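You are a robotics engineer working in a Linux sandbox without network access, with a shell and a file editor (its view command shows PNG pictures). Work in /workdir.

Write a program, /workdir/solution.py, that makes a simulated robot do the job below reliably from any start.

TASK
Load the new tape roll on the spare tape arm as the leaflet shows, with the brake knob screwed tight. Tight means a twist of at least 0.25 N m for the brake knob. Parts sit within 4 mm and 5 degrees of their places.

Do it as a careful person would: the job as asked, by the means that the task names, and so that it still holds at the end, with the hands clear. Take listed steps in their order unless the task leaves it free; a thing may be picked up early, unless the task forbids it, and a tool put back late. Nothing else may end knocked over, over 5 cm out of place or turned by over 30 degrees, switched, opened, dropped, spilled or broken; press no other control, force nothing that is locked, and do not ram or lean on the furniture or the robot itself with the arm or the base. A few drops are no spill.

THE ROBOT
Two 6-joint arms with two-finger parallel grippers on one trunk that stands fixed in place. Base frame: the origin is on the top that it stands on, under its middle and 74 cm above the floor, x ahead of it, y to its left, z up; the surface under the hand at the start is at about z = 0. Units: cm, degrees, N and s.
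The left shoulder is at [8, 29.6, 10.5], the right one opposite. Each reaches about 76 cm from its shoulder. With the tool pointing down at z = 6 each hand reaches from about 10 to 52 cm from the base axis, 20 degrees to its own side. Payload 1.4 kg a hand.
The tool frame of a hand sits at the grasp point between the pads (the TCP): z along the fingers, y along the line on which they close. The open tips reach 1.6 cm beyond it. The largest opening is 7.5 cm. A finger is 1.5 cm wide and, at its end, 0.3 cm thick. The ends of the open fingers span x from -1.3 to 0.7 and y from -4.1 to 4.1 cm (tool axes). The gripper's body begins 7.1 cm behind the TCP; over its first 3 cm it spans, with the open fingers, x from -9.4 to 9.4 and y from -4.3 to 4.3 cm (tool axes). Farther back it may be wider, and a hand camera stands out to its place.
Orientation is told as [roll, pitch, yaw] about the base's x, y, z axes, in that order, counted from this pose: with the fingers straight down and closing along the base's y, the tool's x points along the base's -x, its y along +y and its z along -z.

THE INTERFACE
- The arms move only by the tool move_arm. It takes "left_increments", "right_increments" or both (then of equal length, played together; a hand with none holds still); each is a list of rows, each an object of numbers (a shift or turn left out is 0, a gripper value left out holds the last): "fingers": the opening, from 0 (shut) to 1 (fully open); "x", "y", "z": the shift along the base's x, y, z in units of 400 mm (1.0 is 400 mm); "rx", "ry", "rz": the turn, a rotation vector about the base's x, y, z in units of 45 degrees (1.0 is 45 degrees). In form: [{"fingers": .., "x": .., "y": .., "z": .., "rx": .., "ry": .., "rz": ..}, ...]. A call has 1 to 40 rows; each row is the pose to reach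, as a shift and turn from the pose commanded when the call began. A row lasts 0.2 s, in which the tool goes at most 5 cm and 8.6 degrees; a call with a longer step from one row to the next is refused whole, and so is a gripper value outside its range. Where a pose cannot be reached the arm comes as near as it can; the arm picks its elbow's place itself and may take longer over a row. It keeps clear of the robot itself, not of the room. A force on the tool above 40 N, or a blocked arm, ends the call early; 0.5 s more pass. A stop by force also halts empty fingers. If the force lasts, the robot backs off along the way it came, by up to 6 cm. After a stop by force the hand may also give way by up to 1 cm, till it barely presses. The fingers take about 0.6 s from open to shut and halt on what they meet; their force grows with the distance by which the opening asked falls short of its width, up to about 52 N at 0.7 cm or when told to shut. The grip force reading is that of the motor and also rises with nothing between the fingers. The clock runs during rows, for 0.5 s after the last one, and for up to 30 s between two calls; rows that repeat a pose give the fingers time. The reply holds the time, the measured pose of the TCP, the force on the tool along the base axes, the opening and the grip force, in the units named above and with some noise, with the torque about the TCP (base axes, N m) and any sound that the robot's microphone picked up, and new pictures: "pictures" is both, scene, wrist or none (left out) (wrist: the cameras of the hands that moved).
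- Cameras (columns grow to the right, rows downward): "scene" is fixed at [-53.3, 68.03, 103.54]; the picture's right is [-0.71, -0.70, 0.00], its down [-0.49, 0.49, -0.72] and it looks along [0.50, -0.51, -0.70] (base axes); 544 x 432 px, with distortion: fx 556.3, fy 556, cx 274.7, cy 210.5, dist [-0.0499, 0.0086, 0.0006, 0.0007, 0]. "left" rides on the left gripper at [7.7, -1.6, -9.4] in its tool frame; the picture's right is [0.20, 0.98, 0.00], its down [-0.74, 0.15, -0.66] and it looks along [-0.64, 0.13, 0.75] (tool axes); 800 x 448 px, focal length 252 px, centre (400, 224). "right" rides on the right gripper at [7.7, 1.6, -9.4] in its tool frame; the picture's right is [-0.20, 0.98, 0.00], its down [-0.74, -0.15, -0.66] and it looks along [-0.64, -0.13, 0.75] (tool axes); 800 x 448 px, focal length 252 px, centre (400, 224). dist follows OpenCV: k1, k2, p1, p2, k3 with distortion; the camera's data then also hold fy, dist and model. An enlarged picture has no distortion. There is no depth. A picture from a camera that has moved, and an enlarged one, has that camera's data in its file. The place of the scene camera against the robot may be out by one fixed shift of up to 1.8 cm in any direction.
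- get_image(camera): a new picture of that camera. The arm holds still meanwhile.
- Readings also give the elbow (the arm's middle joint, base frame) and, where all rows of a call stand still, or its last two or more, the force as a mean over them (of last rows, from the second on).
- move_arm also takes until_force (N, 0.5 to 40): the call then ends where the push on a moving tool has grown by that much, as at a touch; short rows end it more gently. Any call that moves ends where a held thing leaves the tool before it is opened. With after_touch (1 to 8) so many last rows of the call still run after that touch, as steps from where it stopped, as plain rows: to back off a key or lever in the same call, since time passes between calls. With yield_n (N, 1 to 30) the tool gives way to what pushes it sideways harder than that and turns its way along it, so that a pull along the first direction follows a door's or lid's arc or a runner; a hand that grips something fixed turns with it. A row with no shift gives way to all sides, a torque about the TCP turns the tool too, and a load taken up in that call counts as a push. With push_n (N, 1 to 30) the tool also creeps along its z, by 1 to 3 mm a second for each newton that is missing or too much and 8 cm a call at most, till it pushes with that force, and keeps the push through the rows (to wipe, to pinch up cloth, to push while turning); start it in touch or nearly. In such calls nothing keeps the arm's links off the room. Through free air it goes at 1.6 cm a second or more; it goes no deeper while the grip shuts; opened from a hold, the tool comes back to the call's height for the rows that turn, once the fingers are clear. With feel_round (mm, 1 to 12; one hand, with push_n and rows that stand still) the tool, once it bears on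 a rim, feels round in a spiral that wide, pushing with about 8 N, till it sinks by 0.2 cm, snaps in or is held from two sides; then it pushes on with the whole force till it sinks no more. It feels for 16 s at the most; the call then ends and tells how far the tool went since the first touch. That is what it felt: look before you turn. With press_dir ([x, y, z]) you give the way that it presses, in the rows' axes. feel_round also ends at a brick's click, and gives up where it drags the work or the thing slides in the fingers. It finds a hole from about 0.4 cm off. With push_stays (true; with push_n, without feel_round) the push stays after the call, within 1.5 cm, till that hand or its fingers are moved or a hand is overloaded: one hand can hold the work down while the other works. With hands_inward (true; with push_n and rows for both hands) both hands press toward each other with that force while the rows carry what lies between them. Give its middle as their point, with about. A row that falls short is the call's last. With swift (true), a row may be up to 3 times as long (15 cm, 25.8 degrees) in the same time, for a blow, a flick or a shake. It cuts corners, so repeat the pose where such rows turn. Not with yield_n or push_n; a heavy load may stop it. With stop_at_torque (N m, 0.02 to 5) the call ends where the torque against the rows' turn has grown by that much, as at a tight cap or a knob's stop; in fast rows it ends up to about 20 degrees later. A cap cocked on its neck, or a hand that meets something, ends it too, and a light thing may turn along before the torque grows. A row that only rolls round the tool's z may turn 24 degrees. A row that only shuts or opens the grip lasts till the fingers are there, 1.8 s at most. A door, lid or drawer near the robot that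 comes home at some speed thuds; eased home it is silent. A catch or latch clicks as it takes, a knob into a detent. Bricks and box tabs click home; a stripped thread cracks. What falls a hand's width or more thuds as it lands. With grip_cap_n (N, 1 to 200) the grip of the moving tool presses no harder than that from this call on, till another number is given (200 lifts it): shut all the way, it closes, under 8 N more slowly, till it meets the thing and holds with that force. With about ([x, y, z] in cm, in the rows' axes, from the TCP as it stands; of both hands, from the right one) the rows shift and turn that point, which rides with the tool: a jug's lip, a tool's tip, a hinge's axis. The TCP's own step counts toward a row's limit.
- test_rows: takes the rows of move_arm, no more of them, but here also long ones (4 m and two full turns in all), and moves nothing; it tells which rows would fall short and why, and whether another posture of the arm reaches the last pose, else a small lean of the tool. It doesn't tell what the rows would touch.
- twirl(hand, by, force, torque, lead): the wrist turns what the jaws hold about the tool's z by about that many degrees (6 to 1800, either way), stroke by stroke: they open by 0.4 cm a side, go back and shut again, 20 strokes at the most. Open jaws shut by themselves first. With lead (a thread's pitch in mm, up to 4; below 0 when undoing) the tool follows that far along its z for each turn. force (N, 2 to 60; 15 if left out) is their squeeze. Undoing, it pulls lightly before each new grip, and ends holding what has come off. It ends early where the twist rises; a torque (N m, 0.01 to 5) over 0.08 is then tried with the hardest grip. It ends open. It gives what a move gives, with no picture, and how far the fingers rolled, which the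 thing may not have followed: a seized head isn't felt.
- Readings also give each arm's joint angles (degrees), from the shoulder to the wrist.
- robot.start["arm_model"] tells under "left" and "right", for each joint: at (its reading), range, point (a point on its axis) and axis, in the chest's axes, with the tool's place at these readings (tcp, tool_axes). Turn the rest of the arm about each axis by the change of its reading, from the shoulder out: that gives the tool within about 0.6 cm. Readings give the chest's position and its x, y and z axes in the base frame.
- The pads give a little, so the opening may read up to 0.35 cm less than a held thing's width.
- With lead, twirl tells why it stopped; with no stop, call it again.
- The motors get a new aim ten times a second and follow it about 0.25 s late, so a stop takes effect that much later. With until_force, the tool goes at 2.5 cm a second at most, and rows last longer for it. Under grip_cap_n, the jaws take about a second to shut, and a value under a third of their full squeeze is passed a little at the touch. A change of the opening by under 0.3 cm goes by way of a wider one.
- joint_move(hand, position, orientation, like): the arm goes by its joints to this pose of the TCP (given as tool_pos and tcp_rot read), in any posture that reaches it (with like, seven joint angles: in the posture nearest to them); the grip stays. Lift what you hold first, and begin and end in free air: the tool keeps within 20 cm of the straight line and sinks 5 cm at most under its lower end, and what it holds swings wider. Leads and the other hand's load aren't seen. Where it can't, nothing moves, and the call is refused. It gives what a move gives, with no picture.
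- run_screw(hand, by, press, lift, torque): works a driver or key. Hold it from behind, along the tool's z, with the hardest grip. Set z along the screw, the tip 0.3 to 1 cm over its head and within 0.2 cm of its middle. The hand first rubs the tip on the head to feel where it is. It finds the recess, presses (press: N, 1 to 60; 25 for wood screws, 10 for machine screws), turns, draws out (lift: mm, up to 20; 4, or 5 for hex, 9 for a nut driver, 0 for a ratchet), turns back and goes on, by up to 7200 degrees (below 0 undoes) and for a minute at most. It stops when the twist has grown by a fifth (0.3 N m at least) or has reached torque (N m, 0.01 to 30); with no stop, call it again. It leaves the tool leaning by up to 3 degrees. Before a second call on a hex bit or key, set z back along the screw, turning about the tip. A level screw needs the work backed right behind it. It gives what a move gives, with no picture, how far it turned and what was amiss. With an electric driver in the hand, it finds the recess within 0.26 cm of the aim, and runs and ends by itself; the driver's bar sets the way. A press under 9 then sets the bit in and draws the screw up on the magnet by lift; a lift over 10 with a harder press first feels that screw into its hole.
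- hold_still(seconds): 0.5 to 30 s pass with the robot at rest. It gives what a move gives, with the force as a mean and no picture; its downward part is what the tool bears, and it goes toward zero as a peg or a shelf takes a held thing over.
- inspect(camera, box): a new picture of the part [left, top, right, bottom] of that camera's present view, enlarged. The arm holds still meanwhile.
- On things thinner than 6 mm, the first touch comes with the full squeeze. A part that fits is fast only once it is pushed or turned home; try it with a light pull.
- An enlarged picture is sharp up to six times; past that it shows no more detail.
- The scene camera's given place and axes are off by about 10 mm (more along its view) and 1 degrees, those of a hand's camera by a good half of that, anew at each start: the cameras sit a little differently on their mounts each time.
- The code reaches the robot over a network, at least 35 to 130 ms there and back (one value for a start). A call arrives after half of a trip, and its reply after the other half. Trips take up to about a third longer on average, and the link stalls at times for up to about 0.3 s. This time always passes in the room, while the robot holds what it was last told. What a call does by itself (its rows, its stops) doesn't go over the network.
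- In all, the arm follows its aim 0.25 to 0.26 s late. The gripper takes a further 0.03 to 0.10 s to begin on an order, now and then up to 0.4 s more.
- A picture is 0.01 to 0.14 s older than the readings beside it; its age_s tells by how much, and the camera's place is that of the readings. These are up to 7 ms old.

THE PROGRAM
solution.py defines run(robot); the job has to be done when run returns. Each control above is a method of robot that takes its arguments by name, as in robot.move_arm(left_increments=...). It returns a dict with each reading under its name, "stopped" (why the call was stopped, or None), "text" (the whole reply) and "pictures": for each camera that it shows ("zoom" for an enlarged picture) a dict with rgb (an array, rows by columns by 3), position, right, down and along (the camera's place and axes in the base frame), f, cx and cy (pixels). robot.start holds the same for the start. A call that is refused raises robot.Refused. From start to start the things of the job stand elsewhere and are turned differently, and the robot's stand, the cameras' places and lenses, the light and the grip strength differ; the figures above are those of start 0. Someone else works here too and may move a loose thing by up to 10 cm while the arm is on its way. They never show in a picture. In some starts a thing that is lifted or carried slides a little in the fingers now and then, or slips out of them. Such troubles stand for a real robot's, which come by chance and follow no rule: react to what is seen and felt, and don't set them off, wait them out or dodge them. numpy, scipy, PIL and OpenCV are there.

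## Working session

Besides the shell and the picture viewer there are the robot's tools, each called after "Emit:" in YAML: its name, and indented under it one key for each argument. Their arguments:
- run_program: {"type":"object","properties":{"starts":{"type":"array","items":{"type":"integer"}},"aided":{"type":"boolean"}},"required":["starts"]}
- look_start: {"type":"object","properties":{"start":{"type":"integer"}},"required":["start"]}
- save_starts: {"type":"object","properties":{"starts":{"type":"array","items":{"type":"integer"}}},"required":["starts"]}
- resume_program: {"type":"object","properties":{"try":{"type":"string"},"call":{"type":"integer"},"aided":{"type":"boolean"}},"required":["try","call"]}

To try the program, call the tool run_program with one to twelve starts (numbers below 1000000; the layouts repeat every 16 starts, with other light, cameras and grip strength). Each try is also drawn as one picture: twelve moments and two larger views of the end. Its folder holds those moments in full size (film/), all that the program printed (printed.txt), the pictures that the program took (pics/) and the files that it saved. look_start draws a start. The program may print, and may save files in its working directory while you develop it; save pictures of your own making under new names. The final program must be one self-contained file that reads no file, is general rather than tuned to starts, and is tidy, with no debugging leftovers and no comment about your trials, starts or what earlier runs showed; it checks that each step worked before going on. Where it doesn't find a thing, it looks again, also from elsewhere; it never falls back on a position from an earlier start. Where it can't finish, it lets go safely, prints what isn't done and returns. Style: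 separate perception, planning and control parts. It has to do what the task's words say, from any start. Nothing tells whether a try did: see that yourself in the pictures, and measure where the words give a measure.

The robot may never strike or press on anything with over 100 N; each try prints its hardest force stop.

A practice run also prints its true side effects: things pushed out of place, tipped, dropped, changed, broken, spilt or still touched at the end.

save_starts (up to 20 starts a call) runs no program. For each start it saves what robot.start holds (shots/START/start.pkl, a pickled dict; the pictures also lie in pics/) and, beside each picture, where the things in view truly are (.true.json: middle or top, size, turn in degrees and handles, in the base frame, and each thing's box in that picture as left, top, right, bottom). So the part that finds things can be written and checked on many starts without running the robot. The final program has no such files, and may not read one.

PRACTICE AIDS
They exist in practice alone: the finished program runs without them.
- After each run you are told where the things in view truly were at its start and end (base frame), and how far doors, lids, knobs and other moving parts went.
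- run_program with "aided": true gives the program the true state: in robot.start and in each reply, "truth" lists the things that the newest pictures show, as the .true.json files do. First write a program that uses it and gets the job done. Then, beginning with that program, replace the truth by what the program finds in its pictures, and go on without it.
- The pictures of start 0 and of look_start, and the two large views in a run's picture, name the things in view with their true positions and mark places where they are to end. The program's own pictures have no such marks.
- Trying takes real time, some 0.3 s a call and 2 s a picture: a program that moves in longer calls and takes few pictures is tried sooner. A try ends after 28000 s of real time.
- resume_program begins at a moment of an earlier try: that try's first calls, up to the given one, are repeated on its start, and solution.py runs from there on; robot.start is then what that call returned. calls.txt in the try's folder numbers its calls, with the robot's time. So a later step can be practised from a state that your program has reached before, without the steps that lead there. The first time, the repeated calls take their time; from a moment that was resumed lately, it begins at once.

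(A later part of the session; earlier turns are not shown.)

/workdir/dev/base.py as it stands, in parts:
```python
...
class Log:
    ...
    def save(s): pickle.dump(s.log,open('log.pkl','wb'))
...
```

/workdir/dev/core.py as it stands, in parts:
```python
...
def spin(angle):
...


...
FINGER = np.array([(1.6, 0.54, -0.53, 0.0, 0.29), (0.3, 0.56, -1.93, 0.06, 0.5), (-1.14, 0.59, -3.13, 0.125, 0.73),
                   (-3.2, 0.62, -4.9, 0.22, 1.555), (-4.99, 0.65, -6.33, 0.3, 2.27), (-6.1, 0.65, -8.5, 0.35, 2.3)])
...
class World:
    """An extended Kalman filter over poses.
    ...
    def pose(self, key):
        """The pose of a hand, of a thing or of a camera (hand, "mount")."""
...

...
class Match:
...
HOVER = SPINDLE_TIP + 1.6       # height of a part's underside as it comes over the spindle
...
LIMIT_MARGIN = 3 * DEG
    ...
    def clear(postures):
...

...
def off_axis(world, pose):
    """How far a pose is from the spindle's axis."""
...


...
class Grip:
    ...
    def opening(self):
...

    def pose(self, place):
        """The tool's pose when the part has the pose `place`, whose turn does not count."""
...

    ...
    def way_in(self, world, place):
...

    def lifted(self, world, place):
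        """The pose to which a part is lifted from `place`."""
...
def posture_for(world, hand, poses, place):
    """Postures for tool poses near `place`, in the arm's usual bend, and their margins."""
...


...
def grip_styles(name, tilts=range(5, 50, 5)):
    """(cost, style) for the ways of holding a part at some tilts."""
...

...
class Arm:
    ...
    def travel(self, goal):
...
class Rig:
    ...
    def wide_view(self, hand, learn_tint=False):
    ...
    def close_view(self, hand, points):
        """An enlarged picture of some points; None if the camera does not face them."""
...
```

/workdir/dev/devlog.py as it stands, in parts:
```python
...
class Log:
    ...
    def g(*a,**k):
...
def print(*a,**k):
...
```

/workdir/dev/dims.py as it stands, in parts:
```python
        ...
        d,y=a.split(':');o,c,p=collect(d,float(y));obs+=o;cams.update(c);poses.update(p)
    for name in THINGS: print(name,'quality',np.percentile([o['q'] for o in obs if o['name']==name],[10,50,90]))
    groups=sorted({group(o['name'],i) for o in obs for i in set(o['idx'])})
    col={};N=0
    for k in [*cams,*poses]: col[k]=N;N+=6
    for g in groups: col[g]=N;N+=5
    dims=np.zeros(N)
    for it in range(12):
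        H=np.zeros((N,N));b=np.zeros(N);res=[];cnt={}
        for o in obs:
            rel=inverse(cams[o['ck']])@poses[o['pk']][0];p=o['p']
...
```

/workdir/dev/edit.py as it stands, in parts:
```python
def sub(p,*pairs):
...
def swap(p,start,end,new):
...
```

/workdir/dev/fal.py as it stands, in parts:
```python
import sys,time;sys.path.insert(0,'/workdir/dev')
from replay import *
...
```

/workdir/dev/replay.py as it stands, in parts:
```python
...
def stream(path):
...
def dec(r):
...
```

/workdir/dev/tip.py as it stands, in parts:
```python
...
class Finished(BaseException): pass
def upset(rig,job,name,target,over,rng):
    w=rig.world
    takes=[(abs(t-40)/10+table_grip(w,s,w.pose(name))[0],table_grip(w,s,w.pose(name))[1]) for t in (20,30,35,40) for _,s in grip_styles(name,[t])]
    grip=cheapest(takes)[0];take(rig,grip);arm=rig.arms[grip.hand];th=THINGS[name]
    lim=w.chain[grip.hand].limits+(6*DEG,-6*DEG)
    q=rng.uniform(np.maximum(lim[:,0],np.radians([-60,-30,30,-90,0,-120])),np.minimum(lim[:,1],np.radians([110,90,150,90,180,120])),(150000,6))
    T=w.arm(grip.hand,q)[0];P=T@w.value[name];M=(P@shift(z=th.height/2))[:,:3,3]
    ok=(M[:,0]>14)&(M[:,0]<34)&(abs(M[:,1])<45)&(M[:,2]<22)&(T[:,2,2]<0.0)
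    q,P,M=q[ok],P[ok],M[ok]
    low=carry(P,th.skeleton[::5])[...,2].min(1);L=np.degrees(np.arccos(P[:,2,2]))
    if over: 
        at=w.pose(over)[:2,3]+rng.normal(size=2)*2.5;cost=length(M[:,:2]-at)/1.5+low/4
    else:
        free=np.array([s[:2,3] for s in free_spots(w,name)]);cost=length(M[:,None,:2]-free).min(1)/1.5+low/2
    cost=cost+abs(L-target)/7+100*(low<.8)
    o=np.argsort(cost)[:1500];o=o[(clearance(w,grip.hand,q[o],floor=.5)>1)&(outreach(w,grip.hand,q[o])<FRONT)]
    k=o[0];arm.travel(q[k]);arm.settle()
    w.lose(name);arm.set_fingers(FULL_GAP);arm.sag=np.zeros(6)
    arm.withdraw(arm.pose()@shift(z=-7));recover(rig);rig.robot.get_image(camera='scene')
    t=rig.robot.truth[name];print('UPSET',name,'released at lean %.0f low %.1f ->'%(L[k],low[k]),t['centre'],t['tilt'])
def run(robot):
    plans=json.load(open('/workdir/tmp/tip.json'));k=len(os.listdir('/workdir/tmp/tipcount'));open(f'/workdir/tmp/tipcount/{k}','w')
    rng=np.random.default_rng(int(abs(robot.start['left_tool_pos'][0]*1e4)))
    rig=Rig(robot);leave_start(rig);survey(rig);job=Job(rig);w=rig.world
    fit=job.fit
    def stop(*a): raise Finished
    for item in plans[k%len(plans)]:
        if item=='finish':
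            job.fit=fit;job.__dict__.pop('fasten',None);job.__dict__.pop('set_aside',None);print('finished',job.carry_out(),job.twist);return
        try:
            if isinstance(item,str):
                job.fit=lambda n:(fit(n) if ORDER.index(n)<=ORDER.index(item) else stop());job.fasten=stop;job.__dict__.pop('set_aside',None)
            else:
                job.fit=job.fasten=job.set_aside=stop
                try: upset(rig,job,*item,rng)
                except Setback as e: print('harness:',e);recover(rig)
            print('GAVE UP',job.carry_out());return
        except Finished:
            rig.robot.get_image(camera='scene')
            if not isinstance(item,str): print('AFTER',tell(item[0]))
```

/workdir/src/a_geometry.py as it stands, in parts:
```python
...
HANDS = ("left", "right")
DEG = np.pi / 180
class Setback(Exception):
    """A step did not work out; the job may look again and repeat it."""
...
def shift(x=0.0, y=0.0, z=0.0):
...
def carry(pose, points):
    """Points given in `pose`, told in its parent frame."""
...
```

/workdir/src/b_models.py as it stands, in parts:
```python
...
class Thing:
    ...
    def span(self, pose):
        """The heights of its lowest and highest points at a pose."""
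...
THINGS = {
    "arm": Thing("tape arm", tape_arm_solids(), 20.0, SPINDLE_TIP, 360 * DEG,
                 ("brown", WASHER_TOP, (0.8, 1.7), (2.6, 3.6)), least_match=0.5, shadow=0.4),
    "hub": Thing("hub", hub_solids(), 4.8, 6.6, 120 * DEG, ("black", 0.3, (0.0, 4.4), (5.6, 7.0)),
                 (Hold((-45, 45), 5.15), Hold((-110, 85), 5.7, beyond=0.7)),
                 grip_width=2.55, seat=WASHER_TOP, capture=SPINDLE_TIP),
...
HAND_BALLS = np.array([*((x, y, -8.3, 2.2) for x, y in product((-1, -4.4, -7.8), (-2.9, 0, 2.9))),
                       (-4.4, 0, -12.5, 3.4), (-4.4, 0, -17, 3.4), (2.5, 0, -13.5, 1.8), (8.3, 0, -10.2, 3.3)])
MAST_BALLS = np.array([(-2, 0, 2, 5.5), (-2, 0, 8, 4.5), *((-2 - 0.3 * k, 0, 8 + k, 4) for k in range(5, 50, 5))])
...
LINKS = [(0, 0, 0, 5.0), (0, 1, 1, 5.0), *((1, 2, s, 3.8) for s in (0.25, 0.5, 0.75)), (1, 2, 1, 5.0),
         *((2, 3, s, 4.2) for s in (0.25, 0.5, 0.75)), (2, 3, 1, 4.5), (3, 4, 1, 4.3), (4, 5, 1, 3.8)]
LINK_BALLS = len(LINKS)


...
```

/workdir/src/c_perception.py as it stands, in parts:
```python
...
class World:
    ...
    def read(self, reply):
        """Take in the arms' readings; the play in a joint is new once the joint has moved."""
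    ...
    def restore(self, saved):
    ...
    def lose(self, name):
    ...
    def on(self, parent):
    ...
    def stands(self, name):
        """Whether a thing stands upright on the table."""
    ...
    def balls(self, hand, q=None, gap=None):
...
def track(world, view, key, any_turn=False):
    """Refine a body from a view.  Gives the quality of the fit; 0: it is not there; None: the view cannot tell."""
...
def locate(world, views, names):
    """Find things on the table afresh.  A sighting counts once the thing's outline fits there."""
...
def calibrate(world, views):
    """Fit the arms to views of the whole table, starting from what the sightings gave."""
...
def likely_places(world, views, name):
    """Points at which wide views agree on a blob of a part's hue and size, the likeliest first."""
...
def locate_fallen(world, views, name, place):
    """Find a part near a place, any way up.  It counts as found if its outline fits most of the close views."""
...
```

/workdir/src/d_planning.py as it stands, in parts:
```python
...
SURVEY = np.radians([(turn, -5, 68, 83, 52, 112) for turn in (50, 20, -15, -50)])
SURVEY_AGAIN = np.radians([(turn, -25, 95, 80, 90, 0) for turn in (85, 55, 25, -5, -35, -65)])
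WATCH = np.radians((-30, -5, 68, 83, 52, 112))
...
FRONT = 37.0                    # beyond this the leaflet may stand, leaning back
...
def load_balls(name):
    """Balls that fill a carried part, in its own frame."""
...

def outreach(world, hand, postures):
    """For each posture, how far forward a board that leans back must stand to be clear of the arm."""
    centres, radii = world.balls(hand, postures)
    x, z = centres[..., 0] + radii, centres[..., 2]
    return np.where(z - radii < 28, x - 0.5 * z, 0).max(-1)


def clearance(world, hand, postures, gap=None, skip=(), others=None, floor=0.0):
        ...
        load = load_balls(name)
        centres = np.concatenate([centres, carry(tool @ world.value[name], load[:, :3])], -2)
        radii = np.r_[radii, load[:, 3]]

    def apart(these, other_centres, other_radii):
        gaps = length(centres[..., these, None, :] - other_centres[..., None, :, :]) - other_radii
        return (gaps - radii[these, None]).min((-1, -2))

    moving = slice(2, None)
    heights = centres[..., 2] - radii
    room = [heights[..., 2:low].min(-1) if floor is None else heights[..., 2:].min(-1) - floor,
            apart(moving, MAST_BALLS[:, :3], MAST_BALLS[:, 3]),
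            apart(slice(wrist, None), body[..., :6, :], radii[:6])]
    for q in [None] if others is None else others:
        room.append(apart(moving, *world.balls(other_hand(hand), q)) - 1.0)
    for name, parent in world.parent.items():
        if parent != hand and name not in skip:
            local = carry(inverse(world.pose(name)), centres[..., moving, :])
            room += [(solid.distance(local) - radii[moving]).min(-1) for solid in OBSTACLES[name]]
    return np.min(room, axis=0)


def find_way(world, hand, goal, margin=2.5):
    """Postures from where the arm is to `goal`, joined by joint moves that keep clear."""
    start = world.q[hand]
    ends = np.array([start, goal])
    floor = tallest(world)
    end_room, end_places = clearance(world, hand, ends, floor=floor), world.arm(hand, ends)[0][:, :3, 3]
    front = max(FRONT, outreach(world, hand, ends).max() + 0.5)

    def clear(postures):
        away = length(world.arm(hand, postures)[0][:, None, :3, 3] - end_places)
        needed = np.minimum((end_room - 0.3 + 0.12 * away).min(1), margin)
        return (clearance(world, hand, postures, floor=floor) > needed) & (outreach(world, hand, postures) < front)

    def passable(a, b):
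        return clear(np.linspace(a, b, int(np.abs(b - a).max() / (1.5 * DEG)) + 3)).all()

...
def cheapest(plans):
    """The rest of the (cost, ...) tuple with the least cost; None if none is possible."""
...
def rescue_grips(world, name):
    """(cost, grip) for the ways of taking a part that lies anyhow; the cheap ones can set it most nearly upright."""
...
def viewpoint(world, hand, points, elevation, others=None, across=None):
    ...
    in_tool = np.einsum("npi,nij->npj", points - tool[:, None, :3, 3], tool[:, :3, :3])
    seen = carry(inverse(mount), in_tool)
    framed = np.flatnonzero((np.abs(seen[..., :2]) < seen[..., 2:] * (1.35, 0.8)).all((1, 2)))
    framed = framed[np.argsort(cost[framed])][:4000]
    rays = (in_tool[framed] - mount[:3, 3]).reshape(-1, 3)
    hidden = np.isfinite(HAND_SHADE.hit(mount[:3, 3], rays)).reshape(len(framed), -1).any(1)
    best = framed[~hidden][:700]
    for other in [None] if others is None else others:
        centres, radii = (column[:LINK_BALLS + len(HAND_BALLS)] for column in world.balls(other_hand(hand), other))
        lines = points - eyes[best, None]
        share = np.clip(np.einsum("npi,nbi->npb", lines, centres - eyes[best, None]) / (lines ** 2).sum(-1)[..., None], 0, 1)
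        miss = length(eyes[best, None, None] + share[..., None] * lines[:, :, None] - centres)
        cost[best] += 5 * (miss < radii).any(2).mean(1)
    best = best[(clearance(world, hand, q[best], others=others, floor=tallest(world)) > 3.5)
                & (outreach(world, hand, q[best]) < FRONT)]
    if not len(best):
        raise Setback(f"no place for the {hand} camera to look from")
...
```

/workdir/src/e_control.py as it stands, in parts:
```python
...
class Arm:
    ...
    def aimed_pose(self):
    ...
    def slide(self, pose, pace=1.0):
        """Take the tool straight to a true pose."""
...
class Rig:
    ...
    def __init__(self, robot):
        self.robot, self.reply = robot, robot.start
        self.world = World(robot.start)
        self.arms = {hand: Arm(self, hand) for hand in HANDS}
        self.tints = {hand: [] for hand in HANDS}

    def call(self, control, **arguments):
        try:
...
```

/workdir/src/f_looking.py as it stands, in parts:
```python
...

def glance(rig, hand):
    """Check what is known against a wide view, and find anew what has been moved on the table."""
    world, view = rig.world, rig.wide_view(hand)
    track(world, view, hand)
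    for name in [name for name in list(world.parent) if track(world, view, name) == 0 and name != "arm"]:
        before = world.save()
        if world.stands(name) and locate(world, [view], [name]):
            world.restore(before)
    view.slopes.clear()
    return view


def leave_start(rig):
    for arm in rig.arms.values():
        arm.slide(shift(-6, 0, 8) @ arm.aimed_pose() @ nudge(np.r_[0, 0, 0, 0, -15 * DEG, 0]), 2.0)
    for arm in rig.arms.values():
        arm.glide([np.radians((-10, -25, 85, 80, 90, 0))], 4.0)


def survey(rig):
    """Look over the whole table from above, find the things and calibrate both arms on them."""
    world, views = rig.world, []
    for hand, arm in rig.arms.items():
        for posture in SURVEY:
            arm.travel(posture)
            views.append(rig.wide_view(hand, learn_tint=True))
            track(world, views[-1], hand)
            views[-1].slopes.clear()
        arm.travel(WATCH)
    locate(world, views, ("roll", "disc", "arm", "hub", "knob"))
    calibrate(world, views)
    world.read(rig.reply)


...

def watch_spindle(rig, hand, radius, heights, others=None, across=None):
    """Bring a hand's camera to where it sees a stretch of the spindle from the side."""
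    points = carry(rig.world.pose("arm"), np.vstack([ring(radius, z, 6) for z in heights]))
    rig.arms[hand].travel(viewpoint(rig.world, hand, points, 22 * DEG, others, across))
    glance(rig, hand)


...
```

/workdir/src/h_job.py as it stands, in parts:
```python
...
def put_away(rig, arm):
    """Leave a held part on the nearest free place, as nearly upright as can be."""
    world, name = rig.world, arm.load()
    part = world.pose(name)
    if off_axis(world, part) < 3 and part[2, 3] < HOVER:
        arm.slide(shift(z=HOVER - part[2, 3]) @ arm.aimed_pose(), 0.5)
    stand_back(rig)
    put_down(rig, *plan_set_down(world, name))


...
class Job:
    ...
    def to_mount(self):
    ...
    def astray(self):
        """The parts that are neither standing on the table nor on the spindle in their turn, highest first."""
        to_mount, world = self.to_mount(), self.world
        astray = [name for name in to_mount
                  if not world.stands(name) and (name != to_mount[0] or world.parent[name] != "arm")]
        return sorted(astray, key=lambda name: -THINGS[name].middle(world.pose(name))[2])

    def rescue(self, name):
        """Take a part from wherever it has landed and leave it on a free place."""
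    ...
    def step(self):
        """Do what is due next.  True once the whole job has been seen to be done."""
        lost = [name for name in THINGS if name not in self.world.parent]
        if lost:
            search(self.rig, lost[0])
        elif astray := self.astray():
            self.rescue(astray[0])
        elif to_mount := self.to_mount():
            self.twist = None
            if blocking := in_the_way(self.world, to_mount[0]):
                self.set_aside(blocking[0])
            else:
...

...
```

```bash
cd /workdir && cat > tmp/s.py <<'E'
import sys;sys.path.insert(0,'/workdir/dev')
from edit import *
swap('d_planning.py','def outreach','    def apart(','''def loaded_balls(world, hand, postures, gap=None):
    """Balls that fill an arm and what it holds, for some postures."""
    centres, radii = world.balls(hand, postures, gap)
    for name in world.on(hand):
        load = load_balls(name)
        centres = np.concatenate([centres, carry(world.arm(hand, postures)[0] @ world.value[name], load[:, :3])], -2)
        radii = np.r_[radii, load[:, 3]]
    return centres, radii


def outreach(world, hand, postures):
    """For each posture, how far forward a board that leans back must stand to be clear of the arm and its load."""
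    centres, radii = loaded_balls(world, hand, postures)
    x, z = centres[..., 0] + radii, centres[..., 2]
    return np.where(z - radii < 28, x - 0.5 * z, 0).max(-1)


def clearance(world, hand, postures, gap=None, skip=(), others=None, floor=0.0):
    """For each posture, how far the arm and its load stay from everything else.

    Things named in `skip` don't count.  `others` are the postures of the other arm to keep clear of.
    The fingers and the load keep above the height `floor`, if one is given.
    """
    centres, radii = loaded_balls(world, hand, postures, gap)
    upper_arm, moving, beyond_wrist = slice(6), slice(2, None), slice(len(LINKS), None)

''')
sub('d_planning.py',
('''    moving = slice(2, None)
    heights = centres[..., 2] - radii
    room = [heights[..., 2:low].min(-1) if floor is None else heights[..., 2:].min(-1) - floor,
            apart(moving, MAST_BALLS[:, :3], MAST_BALLS[:, 3]),
            apart(slice(wrist, None), body[..., :6, :], radii[:6])]
''','''    heights = centres[..., 2] - radii
    room = [heights[..., 2:BULKY_BALLS].min(-1) if floor is None else heights[..., moving].min(-1) - floor,
            apart(moving, MAST_BALLS[:, :3], MAST_BALLS[:, 3]),
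            apart(beyond_wrist, centres[..., upper_arm, :], radii[upper_arm])]
'''),
('column[:LINK_BALLS + len(HAND_BALLS)]','column[:BULKY_BALLS]'),
('''    front = max(FRONT, outreach(world, hand, ends).max() + 0.5)
''','''    end_fronts = outreach(world, hand, ends)
'''),
('''        needed = np.minimum((end_room - 0.3 + 0.12 * away).min(1), margin)
''','''        needed = np.minimum((end_room - 0.3 + 0.12 * away).min(1), margin)
        front = np.maximum((end_fronts + 0.5 - 0.12 * away).max(1), FRONT)
'''))
sub('b_models.py',('LINK_BALLS = len(LINKS)\n','BULKY_BALLS = len(LINKS) + len(HAND_BALLS)      # those of the fingers come after them\n'))
swap('f_looking.py','def survey','def watch_spindle','''def tour(rig, postures):
    """Take each arm through some postures; yields its hand at each of them."""
    for hand, arm in rig.arms.items():
        for posture in postures:
            arm.travel(posture)
            yield hand
        arm.travel(WATCH)


def survey(rig):
    """Look over the whole table from above, find the things and calibrate both arms on them."""
    world = rig.world
    views = [glance(rig, hand, learn_tint=True) for hand in tour(rig, SURVEY)]
    locate(world, views, ("roll", "disc", "arm", "hub", "knob"))
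    calibrate(world, views)
    world.read(rig.reply)


def examine(rig, name, places, postures):
    """Look closely, from many sides, at places where a part may lie."""
    reach = (THINGS[name].size + 2) * np.vstack([np.eye(3), -np.eye(3)])
    close_views = [[rig.close_view(hand, place + reach) for place in places] for hand in tour(rig, postures)]
    for place, views in zip(places, zip(*close_views)):
        if name not in rig.world.parent and any(views):
            locate_fallen(rig.world, [view for view in views if view], name, place)


def search(rig, name):
    """Look for a lost thing all over the table; if it does not show, again from elsewhere."""
    world, views = rig.world, []
    for postures in (SURVEY, SURVEY_AGAIN):
        views += [glance(rig, hand) for hand in tour(rig, postures)]
        if name == "arm":
            locate(world, views, [name])
        elif places := likely_places(world, views, name)[:3]:
            world.read(rig.reply)
            examine(rig, name, places, postures)
        world.read(rig.reply)
        if name in world.parent:
            return
    raise Setback(f"the {THINGS[name].title} is not to be seen")


''')
sub('f_looking.py',('def glance(rig, hand):','def glance(rig, hand, learn_tint=False):'),('rig.world, rig.wide_view(hand)\n','rig.world, rig.wide_view(hand, learn_tint)\n'))
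p='/workdir/dev/tip.py';s=open(p).read()
s=s.replace("def upset(rig,job,name,target,over,rng):","def upset(rig,job,rng,name,target,over,height=1,keep=0):")
s=s.replace("""    grip=cheapest(takes)[0];""","""    if not w.stands(name): takes=[(c-abs(g.tilt/DEG-20)/15-abs(g.tilt)/DEG/10,g) for c,g in rescue_grips(w,name)]
    grip=cheapest(takes)[0];""")
s=s.replace("/1.5+low/4","/1.5+abs(low-height)/2").replace("/1.5+low/2","/1.5+abs(low-height)")
s=s.replace("""                try: upset(rig,job,*item,rng)
""","""                try:
                    upset(rig,job,rng,*item)
                    if len(item)>4: search(rig,item[0]);continue
""")
s=s.replace("(M[:,2]<22)","(M[:,2]<25)").replace("(150000,6)","(250000,6)")
open(p,'w').write(s)
E
python tmp/s.py; dev/settip.sh '[[["knob",90,null,1,1],["knob",175,null,1]],[["disc",110,null,8],["disc",110,null,9]],[["roll",0,"arm",5],["disc",0,"arm",13],["knob",90,"roll",6]]]'
```

```text
(no output)
```

Emit:
run_program:
  starts: [4,6,7]
  aided: true

```text
start 4: the program ran to its end; ended at 325 s after 141 calls; force stops 0; side effects: none; picture: runs/020_start4/film.png
truly, at the start (base frame, cm): ribbed roll hub middle [33.3, 15.6, 3.3], turned 15.0 degrees; new sealer tape roll middle [34.4, 36.2, 2.4], turned 37.0 degrees; keeper disc middle [18.8, -18.5, 1.0], turned -4.0 degrees; brake knob middle [27.7, -6.9, 1.2], turned -25.0 degrees; leaflet middle [62.5, 18.9, 13.3], turned -93.0 degrees
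truly, at the end (base frame, cm): ribbed roll hub middle [33.3, 15.6, 3.3], turned 15.0 degrees; new sealer tape roll middle [34.4, 36.2, 2.4], turned 37.0 degrees; keeper disc middle [35.3, -43.6, 1.0], turned -61.0 degrees; brake knob middle [27.7, -6.9, 1.2], turned -25.0 degrees; leaflet middle [62.5, 18.9, 13.3], turned -93.0 degrees
[46] UPSET disc released at lean 98 low 6.9 -> [19.7, -44.6, 1.0] 0
[81] AFTER disc@None [-11.74 -44.63   1.02] lean 0.0 | truth [19.7, -44.6, 1.0] 0
[106] UPSET disc released at lean 110 low 8.9 -> [35.3, -43.6, 1.0] 0
[141] AFTER disc@None [  3.94 -43.84   1.02] lean 0.0 | truth [35.3, -43.6, 1.0] 0

start 6: the program ran to its end; ended at 335 s after 171 calls; force stops 0; side effects: none; picture: runs/020_start6/film.png
truly, at the start (base frame, cm): ribbed roll hub middle [13.2, -11.1, 3.3], turned 151.0 degrees; new sealer tape roll middle [21.8, 14.0, 2.4], turned 0.0 degrees; keeper disc middle [27.8, -23.3, 1.0], turned 22.0 degrees; brake knob middle [41.0, -13.9, 1.2], turned 61.0 degrees; leaflet middle [53.4, 33.3, 13.3], turned -107.0 degrees
truly, at the end (base frame, cm): ribbed roll hub middle [13.2, -11.1, 3.3], turned 151.0 degrees; new sealer tape roll middle [21.8, 14.0, 2.4], turned 0.0 degrees; keeper disc middle [27.8, -23.3, 1.0], turned 22.0 degrees; brake knob middle [38.1, -32.4, 1.2], turned 177.0 degrees; leaflet middle [53.4, 33.3, 13.3], turned -107.0 degrees
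[47] UPSET knob released at lean 80 low 2.4 -> [37.7, -41.3, 1.2] 0
[120] UPSET knob released at lean 95 low 4.9 -> [38.1, -32.4, 1.2] 0
[171] AFTER knob@None [  6.37 -32.73   1.19] lean 0.0 | truth [38.1, -32.4, 1.2] 0

start 7: the program ran to its end; ended at 461 s after 197 calls; force stops 0; side effects: none; picture: runs/020_start7/film.png
truly, at the start (base frame, cm): ribbed roll hub middle [31.5, -39.6, 3.3], turned -93.0 degrees; new sealer tape roll middle [26.7, -2.0, 2.4], turned 42.0 degrees; keeper disc middle [31.9, -53.7, 1.0], turned 72.0 degrees; brake knob middle [19.0, -18.4, 1.2], turned -152.0 degrees; leaflet middle [55.4, 7.2, 13.3], turned -97.0 degrees
truly, at the end (base frame, cm): ribbed roll hub middle [31.5, -39.6, 3.3], turned -93.0 degrees; new sealer tape roll middle [25.6, 2.9, 2.4], turned -5.0 degrees; keeper disc middle [16.2, -15.1, 1.3], turned 58.0 degrees; brake knob middle [14.8, -10.7, 1.2], turned 50.0 degrees; leaflet middle [55.4, 7.2, 13.3], turned -97.0 degrees
[46] UPSET roll released at lean 16 low 12.3 -> [29.1, -20.3, 4.3] 14
[110] AFTER roll@None [-5.65 22.95  2.41] lean 0.0 | truth [25.6, 2.9, 2.4] 0
[134] UPSET disc released at lean 7 low 15.4 -> [16.2, -15.1, 1.3] 170
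[169] Setback: no hand can take the keeper disc where it lies.
[173] Setback: no hand can take the keeper disc where it lies.
[177] Setback: no hand can take the keeper disc where it lies.
[181] Setback: no hand can take the keeper disc where it lies.
[185] Setback: no hand can take the keeper disc where it lies.
[189] Setback: no hand can take the keeper disc where it lies.
[193] Setback: no hand can take the keeper disc where it lies.
[197] GAVE UP False
```

```bash
cd /workdir && export OMP_NUM_THREADS=1 && grep -v "True n" runs/020_start7/detail.txt | grep -v "^.[0-9]* [0-9]*s. *\(left\|right\) x" | cut -c1-200 | sed -n 18,75p; python dev/fal.py 020_start7 1
```

```text
[46 115s] > search  roll
[81 176s] > locate_fallen roll [ 30.25 -19.25   9.  ] 7
[81 176s] < locate_fallen roll@None [-2.02 -0.21  4.58] lean 14.0 | truth [29.1, -20.3, 4.3] 14
[81 176s] < search  roll@None [-2.02 -0.21  4.58] lean 14.0 | truth [29.1, -20.3, 4.3] 14
[81 176s] > rescue  roll
[81 176s] > take  <roll right t20 s1 a75>
[81 176s] > reach_for  <roll right t20 s1 a75>
[90 222s] < reach_for  roll@None [-2.06 -0.26  4.65] lean 13.5 | truth [29.1, -20.3, 4.3] 14
[92 226s]     slide z 5.76 lag [-0.63 -0.39 -1.57] [-1.07  2.19  0.11] F [5.3, 0.6, -11.4] M [0.02, 0.75, 0.1] gap 4.5
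[93 229s]     slide z 15.70 lag [-1.92 -0.84 -2.  ] [-2.28  6.13 -0.2 ] F [-1.4, -1.3, -8.6] M [0.0, 0.35, 0.04] gap 4.5
[94 232s] > study_load  right
[95 232s] < study_load  roll@right [-4.18 -0.84 15.72] lean 7.1 | truth [26.8, -20.9, 15.3] 8
[95 232s] < take  roll@right [-4.18 -0.84 15.72] lean 7.1 | truth [26.8, -20.9, 15.3] 8
[95 232s] > put_away  right
[95 232s] > put_down  <roll right t20 s1 a58> [26.  3.  0.] l0
[98 239s] > study_load  right
[99 239s] < study_load  roll@right [-5.36 23.67 11.16] lean 0.1 | truth [25.7, 3.7, 10.4] 1
[100 243s]     slide z 5.50 lag [-0.03  0.18  0.68] [ 0.48 -0.33  0.21] F [-0.2, 1.9, -4.6] M [0.1, 0.39, 0.02] gap 4.43
[100 243s] > lower  <roll right t20 s1 a58> [26.  3.  0.] l0 0.8
[101 244s]     slide z 5.49 lag [-0.03  0.18  0.68] [ 0.48 -0.33  0.21] F [0.0, 1.5, -4.7] M [0.09, 0.37, -0.01] gap 4.43
[102 245s]     slide z 5.06 lag [-0.04  0.11  0.95] [ 0.65 -0.43  0.21] F [-0.3, 1.1, -5.2] M [0.1, 0.37, 0.02] gap 4.43
[103 247s]     slide z 4.66 lag [0.04 0.23 1.25] [ 0.73 -0.48  0.12] F [-0.3, 1.2, -2.0] M [-0.09, 0.48, 0.01] gap 4.43
[104 248s]     slide z 4.60 lag [0.02 0.28 1.89] [ 0.82 -0.53  0.12] F [-0.3, 1.5, 2.5] M [-0.16, 0.61, -0.01] gap 4.43
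[104 248s] < lower  roll@right [-5.58 22.98  3.2 ] lean 1.0 | truth [25.6, 2.9, 2.5] 1
[104 248s] > let_go  <roll right t20 s1 a58> 
[107 254s] < let_go  roll@None [-5.74 22.98  3.13] lean 0.9 | truth [25.6, 2.9, 2.4] 0
[108 254s] < put_down  roll@None [-5.65 22.95  2.41] lean 0.0 | truth [25.6, 2.9, 2.4] 0
[108 254s] < put_away  roll@None [-5.65 22.95  2.41] lean 0.0 | truth [25.6, 2.9, 2.4] 0
[108 254s] < rescue  roll@None [-5.65 22.95  2.41] lean 0.0 | truth [25.6, 2.9, 2.4] 0
[110 261s] ** AFTER roll@None [-5.65 22.95  2.41] lean 0.0 | truth [25.6, 2.9, 2.4] 0
[110 261s] > take  <disc right t30 s1 a-41>
[110 261s] > reach_for  <disc right t30 s1 a-41>
[119 281s] < reach_for  disc@None [  0.97 -33.8    1.01] lean 0.2 | truth [31.9, -53.7, 1.0] 0
[121 285s]     slide z 4.44 lag [-0.26  0.23 -0.74] [ 0.6   0.84 -0.04] F [0.9, 0.6, -1.6] M [-0.02, 0.04, 0.01] gap 3.95
[122 288s]     slide z 12.00 lag [-0.15  0.1  -0.84] [ 0.43  0.64 -0.24] F [-0.6, 0.4, -2.0] M [-0.05, -0.04, -0.02] gap 3.95
[123 290s] > study_load  right
[124 290s] < study_load  disc@right [ -2.74 -30.63  10.15] lean 0.5 | truth [28.1, -50.5, 10.0] 0
[124 290s] < take  disc@right [ -2.74 -30.63  10.15] lean 0.5 | truth [28.1, -50.5, 10.0] 0
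[128 306s] > recover 
[133 316s] < recover  
[134 316s] ** UPSET disc released at lean 7 low 15.4 -> [16.2, -15.1, 1.3] 170
[134 316s] > search  disc
[169 382s] > locate_fallen disc [ 17.25 -14.25   1.5 ] 7
[169 382s] < locate_fallen disc@None [-14.96   4.88   1.26] lean 170.2 | truth [16.2, -15.1, 1.3] 170
[169 382s] < search  disc@None [-14.96   4.88   1.26] lean 170.2 | truth [16.2, -15.1, 1.3] 170
[169 382s] > rescue  disc
[169 382s] X rescue no hand can take the keeper disc where it lies
[169 382s] ** Setback: no hand can take the keeper disc where it lies.
[169 382s] > recover 
[173 399s] < recover  
[173 399s] > rescue  disc
[173 399s] X rescue no hand can take the keeper disc where it lies
[173 399s] ** Setback: no hand can take the keeper disc where it lies.
[173 399s] > recover 
[177 410s] < recover  
[177 410s] > rescue  disc
[177 410s] X rescue no hand can take the keeper disc where it lies
[177 410s] ** Setback: no hand can take the keeper disc where it lies.
```

View /workdir/tmp/a.png

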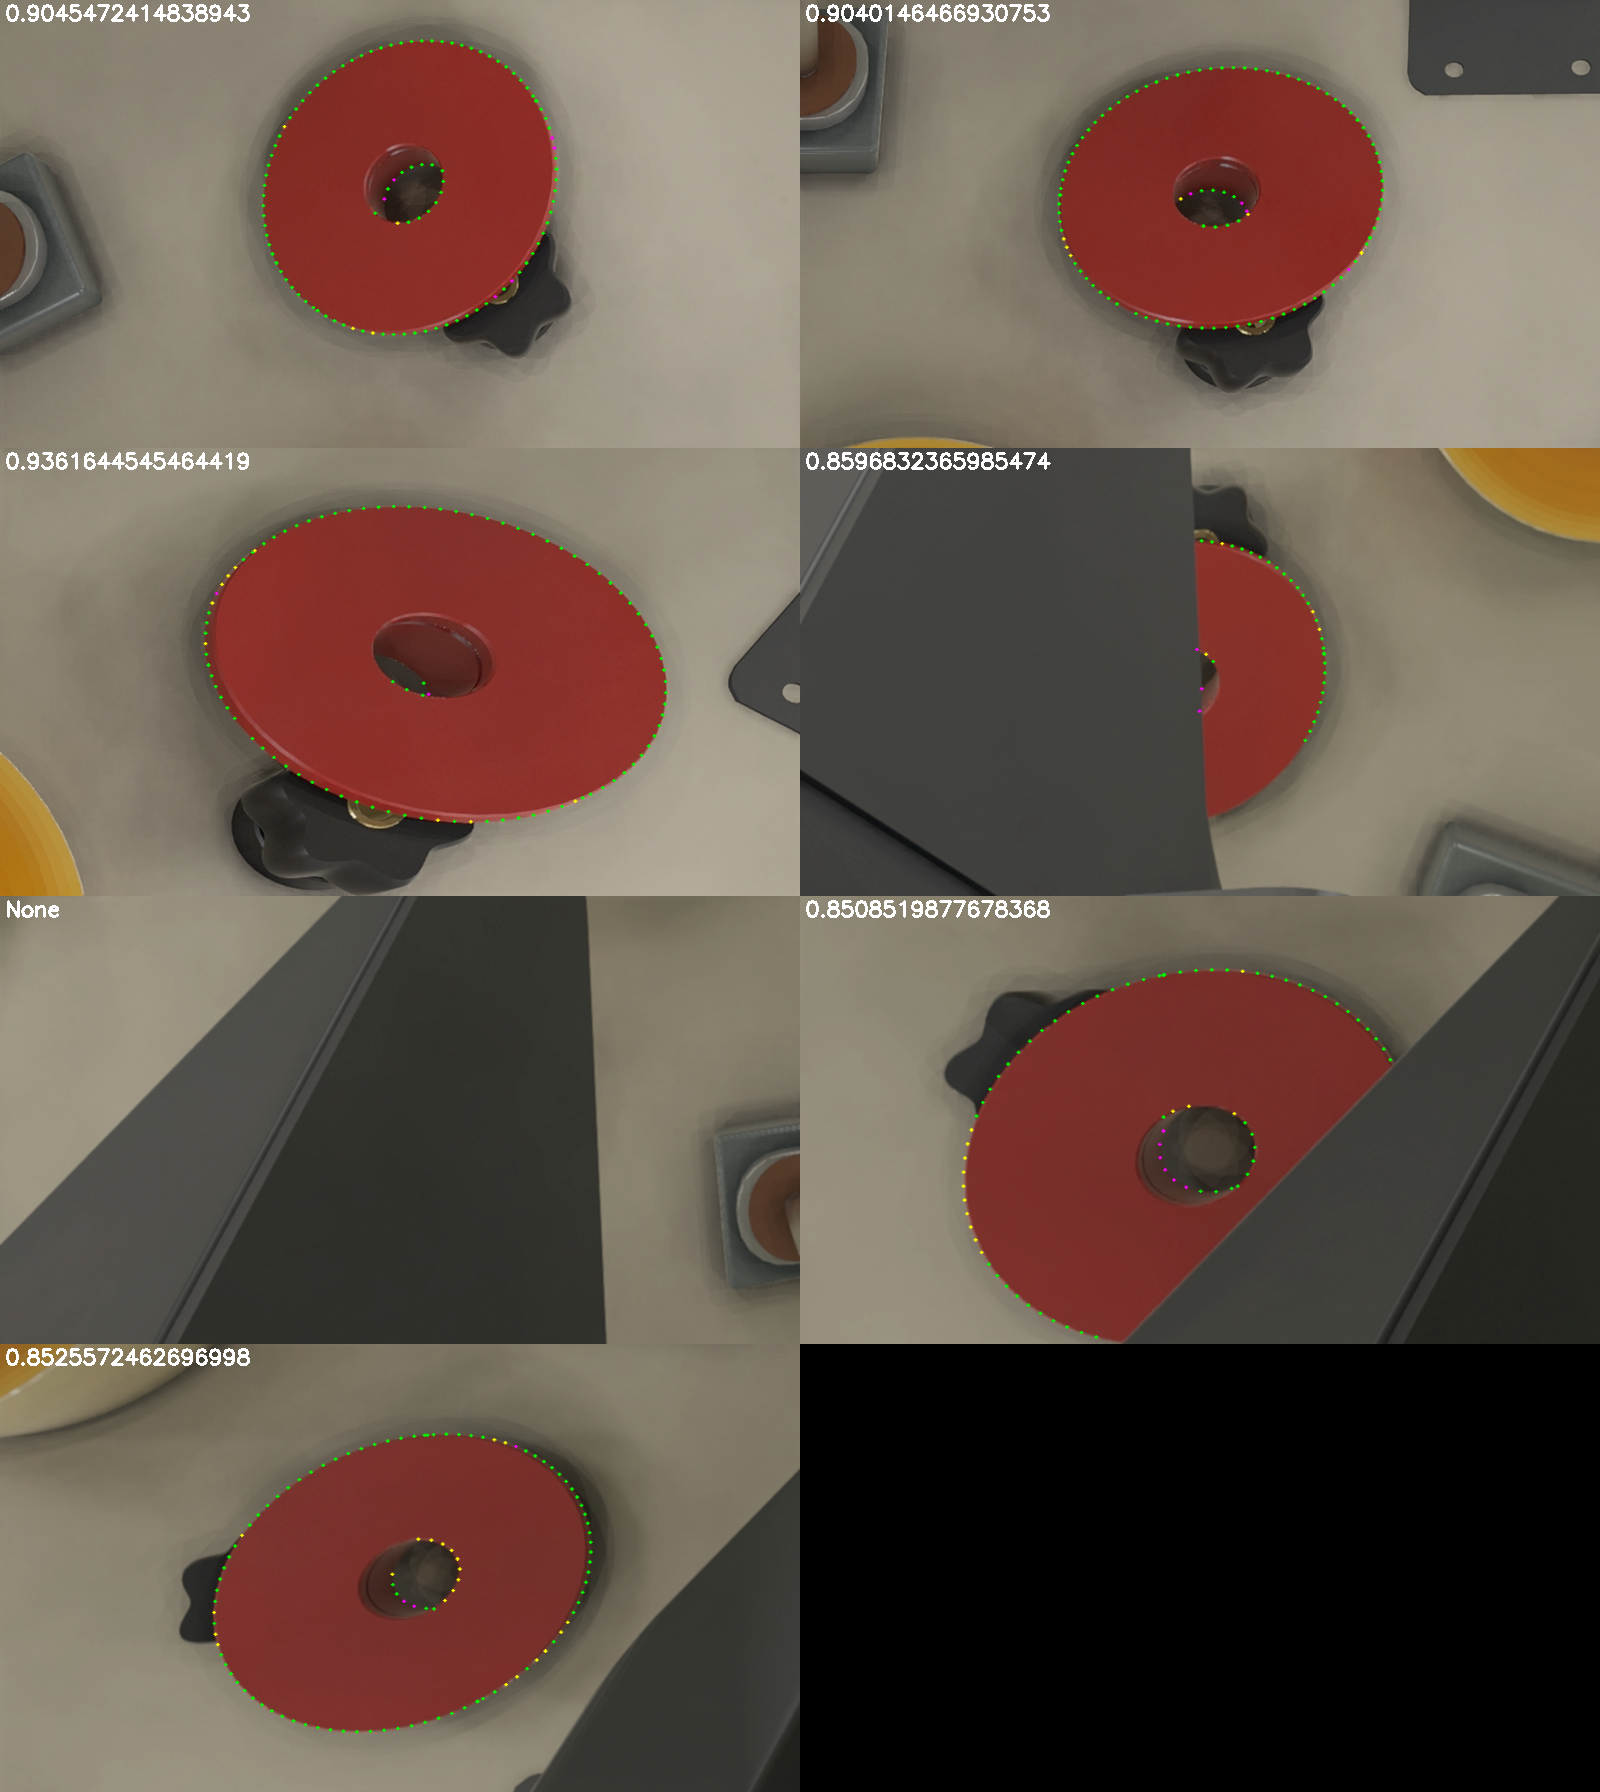

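```bash
cd /workdir && export OMP_NUM_THREADS=1 && cat > dev/st.py <<'E'
import sys,time;sys.path.insert(0,'/workdir/dev')
from replay import *
from core import *
np.set_printoptions(precision=2,suppress=True,linewidth=200)
def states(run,tag):
    start=dec(next(stream(f'/workdir/runs/{run}/log.pkl'))[2]);out=[]
    for st in stream(f'/workdir/runs/{run}/states.pkl'):
        if st['tag']==tag:
            w=World(start);w.value,w.parent,w.covariance,w.q,w.gap=st['w'];out.append(w)
    return out
E
cat > tmp/s.py <<'E'
import sys;sys.path.insert(0,'/workdir/dev')
from st import *
w=states('020_start7','rescue')[1];name='disc';place=w.pose(name)
for n in w.parent: print(n,w.pose(n)[:3,3])
level = place @ spin(np.arctan2(place[2, 1], place[2, 0]))
for c,style in grip_styles(name,(135,140,150,160)):
    grips=[replace(style,azimuth=a,reference=level) for a in np.radians(range(0,360,15))]
    P=np.array([[*g.way_in(w,place),g.lifted(w,place)] for g in grips]);q,m=posture_for(w,style.hand,P,place)
    corners = [(x, side * (style.opening() / 2 + 0.3), z) for z, *edges in FINGER[:, :3] for x in edges for side in (1, -1)]
    low=carry(P,corners)[...,2].min((1,2));room=clearance(w,style.hand,q,style.opening(),[name],[WATCH],None).min(1);room2=clearance(w,style.hand,q,style.opening(),[name,'knob'],[WATCH],None).min(1)
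    print(style.hand,round(style.tilt/DEG),style.side,''.join('.' if a.min()<LIMIT_MARGIN else 't' if l<.2 else 'o' if r2<.8 else 'k' if r<.8 else '#' for a,l,r,r2 in zip(m,low,room,room2)))
E
python tmp/s.py
```

```text
arm [ 31.57 -19.66  -0.01]
hub [ 32.19 -39.28   0.01]
knob [ 18.15 -12.48  -0.  ]
roll [26.   3.3 -0. ]
disc [ 16.7  -14.92   2.23]
left 135 1 .................o......
left 135 -1 .........o.......t......
left 140 1 .................o......
left 140 -1 .........k.......t......
left 150 1 .................o......
left 150 -1 .........k..............
left 160 1 .................k......
left 160 -1 ........................
right 135 1 .ttt.....oo.............
right 135 -1 .......kkoo.............
right 140 1 .ttt.....ooo............
right 140 -1 .......okook............
right 150 1 ooko....ookkk..........o
right 150 -1 ko.....okkkkk...........
right 160 1 ooko....ookkkkk.....kooo
right 160 -1 koo.....kkkkkkkk.....ook
```

```bash
cd /workdir && export OMP_NUM_THREADS=1 && python - <<'E'
import sys;sys.path.insert(0,'/workdir/dev')
from replay import *
last=None
for i,(n,k,r) in enumerate(stream('/workdir/runs/020_start7/log.pkl')):
    for t in r.get('truth') or []:
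        if 'knob' in t['name'] and t['centre']!=last: last=t['centre'];print(i,n,last)
E
grep "knob" runs/020_start7/detail.txt | cut -c1-150 | tail -32
```

```text
0 start [19.0, -18.4, 1.2]
39 move_arm [17.7, -12.8, 1.2]
127 move_arm [14.8, -10.7, 1.2]
[22 36s] knob@None [-12.07   1.5    1.18] lean 0.0 | truth [19.0, -18.4, 1.2] 0
[25 68s]       left x1.0 knob True n86 q0.81 [-0.12  0.06  0.12] [0.14 0.21 0.13]
[48 118s]       left x1.0 knob False n85 q0.11 [0.02 0.01 0.  ] [ 0.   -0.03 -0.03]
[48 118s]       left x1.0 knob True n99 q0.81 [ 0.34 -0.44 -0.12] [-0.01  0.   26.7 ]
[50 122s]       left x1.0 knob True n84 q0.87 [ 0.02 -0.01 -0.16] [-0.01 -0.03  0.09]
[52 125s]       left x1.0 knob True n63 q0.81 [-0.05 -0.11 -0.18] [ 0.01 -0.06  0.07]
[57 133s]       right x1.0 knob True n77 q0.70 [-0.09  0.02 -0.01] [0.01 0.07 0.2 ]
[61 138s]       right x1.0 knob True n82 q0.72 [-0.03  0.04 -0.02] [-0.03 -0.   -0.06]
[63 142s]       right x1.0 knob True n70 q0.74 [-0.07  0.13 -0.28] [-0.06 -0.02 -0.1 ]
[84 211s]       right x1.0 knob True n121 q0.84 [-0.2   0.04  0.18] [0.08 0.22 0.02]
[136 320s]       left x1.0 knob False n96 q0.06 [-0.03 -0.03 -0.02] [-0.    0.02  0.07]
[136 320s]       left x1.0 knob False n105 q0.48 [ 0.24 -0.44 -0.01] [ -0.01  -0.01 -15.59]
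[138 323s]       left x1.0 knob False n84 q0.04 [ 0.03  0.01 -0.  ] [ 0.   -0.02  0.01]
[138 323s]       left x1.0 knob False n86 q0.52 [-0.73 -0.42 -0.1 ] [-0.01  0.01 -0.74]
[140 327s]       left x1.0 knob False n63 q0.05 [-0.05 -0.04  0.02] [-0.    0.08  0.05]
[140 327s]       left x1.0 knob False n70 q0.41 [ 0.49 -0.82  0.1 ] [ 0.02 -0.05 -2.2 ]
[140 327s]       left x1.0 knob False n61 q0.43 [-0.11 -0.65 -0.04] [-0.01  0.03  8.4 ]
[145 337s]       right x1.0 knob False n78 q0.10 [0.37 0.23 0.07] [ 0.28 -0.41  0.07]
[149 343s]       right x1.0 knob False n83 q0.07 [0.02 0.01 0.01] [ 0.01 -0.01 -0.04]
[151 346s]       right x1.0 knob False n71 q0.02 [0.03 0.   0.04] [ 0.02  0.01 -0.06]
[151 346s]       right x1.0 knob False n48 q0.28 [-1.12  0.71  0.01] [-0.01 -0.01 -6.63]
```

```bash
cd /workdir && cat > tmp/s.py <<'E'
import sys;sys.path.insert(0,'/workdir/dev')
from edit import *
swap('f_looking.py','def glance','def leave_start','''def glance(rig, hand, learn_tint=False):
    """Check what is known against a wide view, and find anew what has been moved on the table."""
    world, view = rig.world, rig.wide_view(hand, learn_tint)
    track(world, view, hand)
    for name, quality in [(name, track(world, view, name)) for name in world.parent]:
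        if quality:
            rig.misses[name] = 0
        elif quality == 0 and name in world.on(None):
            before = world.save()
            if not world.stands(name) or locate(world, [view], [name]):
                world.restore(before)
                rig.misses[name] += 1
    view.slopes.clear()
    return view


''')
sub('f_looking.py',
('''    world, views = rig.world, []
    for postures in (SURVEY, SURVEY_AGAIN):
''','''    world, views = rig.world, []
    world.lose(name)
    rig.misses[name] = 0
    for postures in (SURVEY, SURVEY_AGAIN):
'''),
('''    raise Setback(f"the {THINGS[name].title} is not to be seen")
''',''))
sub('e_control.py',('''        self.tints = {hand: [] for hand in HANDS}
''','''        self.tints = {hand: [] for hand in HANDS}
        self.misses = Counter()     # how many views in a row did not show a loose part where it should be
'''))
sub('h_job.py',
('''        lost = [name for name in THINGS if name not in self.world.parent]
        if lost:
            search(self.rig, lost[0])
        elif astray := self.astray():
            self.rescue(astray[0])
''','''        for name in THINGS:
            if name not in self.world.parent or (name in self.world.on(None) and self.rig.misses[name] >= 3):
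                search(self.rig, name)
        unseen = [name for name in THINGS if name not in self.world.parent]
        if "arm" not in unseen and (astray := self.astray()):
            self.rescue(astray[0])
        elif unseen:
            raise Setback(f"the {THINGS[unseen[0]].title} is not to be seen")
'''),
('''        astray = [name for name in to_mount
                  if not world.stands(name) and (name != to_mount[0] or world.parent[name] != "arm")]
''','''        astray = [name for name in to_mount if name in world.parent
                  and not world.stands(name) and (name != to_mount[0] or world.parent[name] != "arm")]
'''),
('''    part = world.pose(name)
    if off_axis(world, part) < 3 and part[2, 3] < HOVER:
        arm.slide(shift(z=HOVER - part[2, 3]) @ arm.aimed_pose(), 0.5)
''','''    rise = HOVER - THINGS[name].span(world.pose(name))[0]
    if rise > 0.5 and off_axis(world, world.pose(name)) < THINGS[name].radius + 1:
        arm.slide(shift(z=rise) @ arm.aimed_pose(), 0.5)
'''))
p='/workdir/dev/tip.py';s=open(p).read()
s=s.replace("takes=[(abs(t-40)/10+","takes=[(abs(abs(t)-40)/5+").replace("for t in (20,30,35,40) for","for t in ((20,30,35,40) if over or name=='hub' else (-20,-30,-35,-40)) for")
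open(p,'w').write(s)
E
python tmp/s.py; dev/settip.sh '[[["knob",95,null,0.8,1],["knob",175,null,1]],[["disc",125,null,5],["disc",115,null,2]]]'
```

```text
(no output)
```

Emit:
run_program:
  starts: [4,6]
  aided: true

```text
start 4: the program ran to its end; ended at 251 s after 111 calls; force stops 0; side effects: none; picture: runs/021_start4/film.png
truly, at the start (base frame, cm): ribbed roll hub middle [33.3, 15.6, 3.3], turned 15.0 degrees; new sealer tape roll middle [34.4, 36.2, 2.4], turned 37.0 degrees; keeper disc middle [18.8, -18.5, 1.0], turned -4.0 degrees; brake knob middle [27.7, -6.9, 1.2], turned -25.0 degrees; leaflet middle [62.5, 18.9, 13.3], turned -93.0 degrees
truly, at the end (base frame, cm): ribbed roll hub middle [33.3, 15.6, 3.3], turned 15.0 degrees; new sealer tape roll middle [34.4, 36.2, 2.4], turned 37.0 degrees; keeper disc middle [12.9, 12.6, 1.0], turned 138.0 degrees; brake knob middle [27.7, -6.9, 1.2], turned -25.0 degrees; leaflet middle [62.5, 18.9, 13.3], turned -93.0 degrees
[46] UPSET disc released at lean 94 low 5.2 -> [9.9, 17.4, 1.0] 0
[82] AFTER disc@None [-20.9   17.97   1.02] lean 0.0 | truth [9.9, 17.4, 1.0] 0
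[93] harness: the right arm stopped: out of reach
[111] AFTER disc@None [-18.12  12.63   1.02] lean 0.0 | truth [12.9, 12.6, 1.0] 0

start 6: the program ran to its end; ended at 339 s after 173 calls; force stops 0; side effects: none; picture: runs/021_start6/film.png
truly, at the start (base frame, cm): ribbed roll hub middle [13.2, -11.1, 3.3], turned 151.0 degrees; new sealer tape roll middle [21.8, 14.0, 2.4], turned 0.0 degrees; keeper disc middle [27.8, -23.3, 1.0], turned 22.0 degrees; brake knob middle [41.0, -13.9, 1.2], turned 61.0 degrees; leaflet middle [53.4, 33.3, 13.3], turned -107.0 degrees
truly, at the end (base frame, cm): ribbed roll hub middle [13.2, -11.1, 3.3], turned 151.0 degrees; new sealer tape roll middle [21.8, 14.0, 2.4], turned 0.0 degrees; keeper disc middle [27.8, -23.3, 1.0], turned 22.0 degrees; brake knob middle [23.5, -44.2, 1.2], turned -169.0 degrees; leaflet middle [53.4, 33.3, 13.3], turned -107.0 degrees
[47] UPSET knob released at lean 84 low 2.6 -> [26.6, -33.7, 1.2] 0
[123] UPSET knob released at lean 79 low 1.9 -> [23.5, -44.2, 1.2] 0
[173] AFTER knob@None [ -8.38 -44.26   1.2 ] lean 0.0 | truth [23.5, -44.2, 1.2] 0
```

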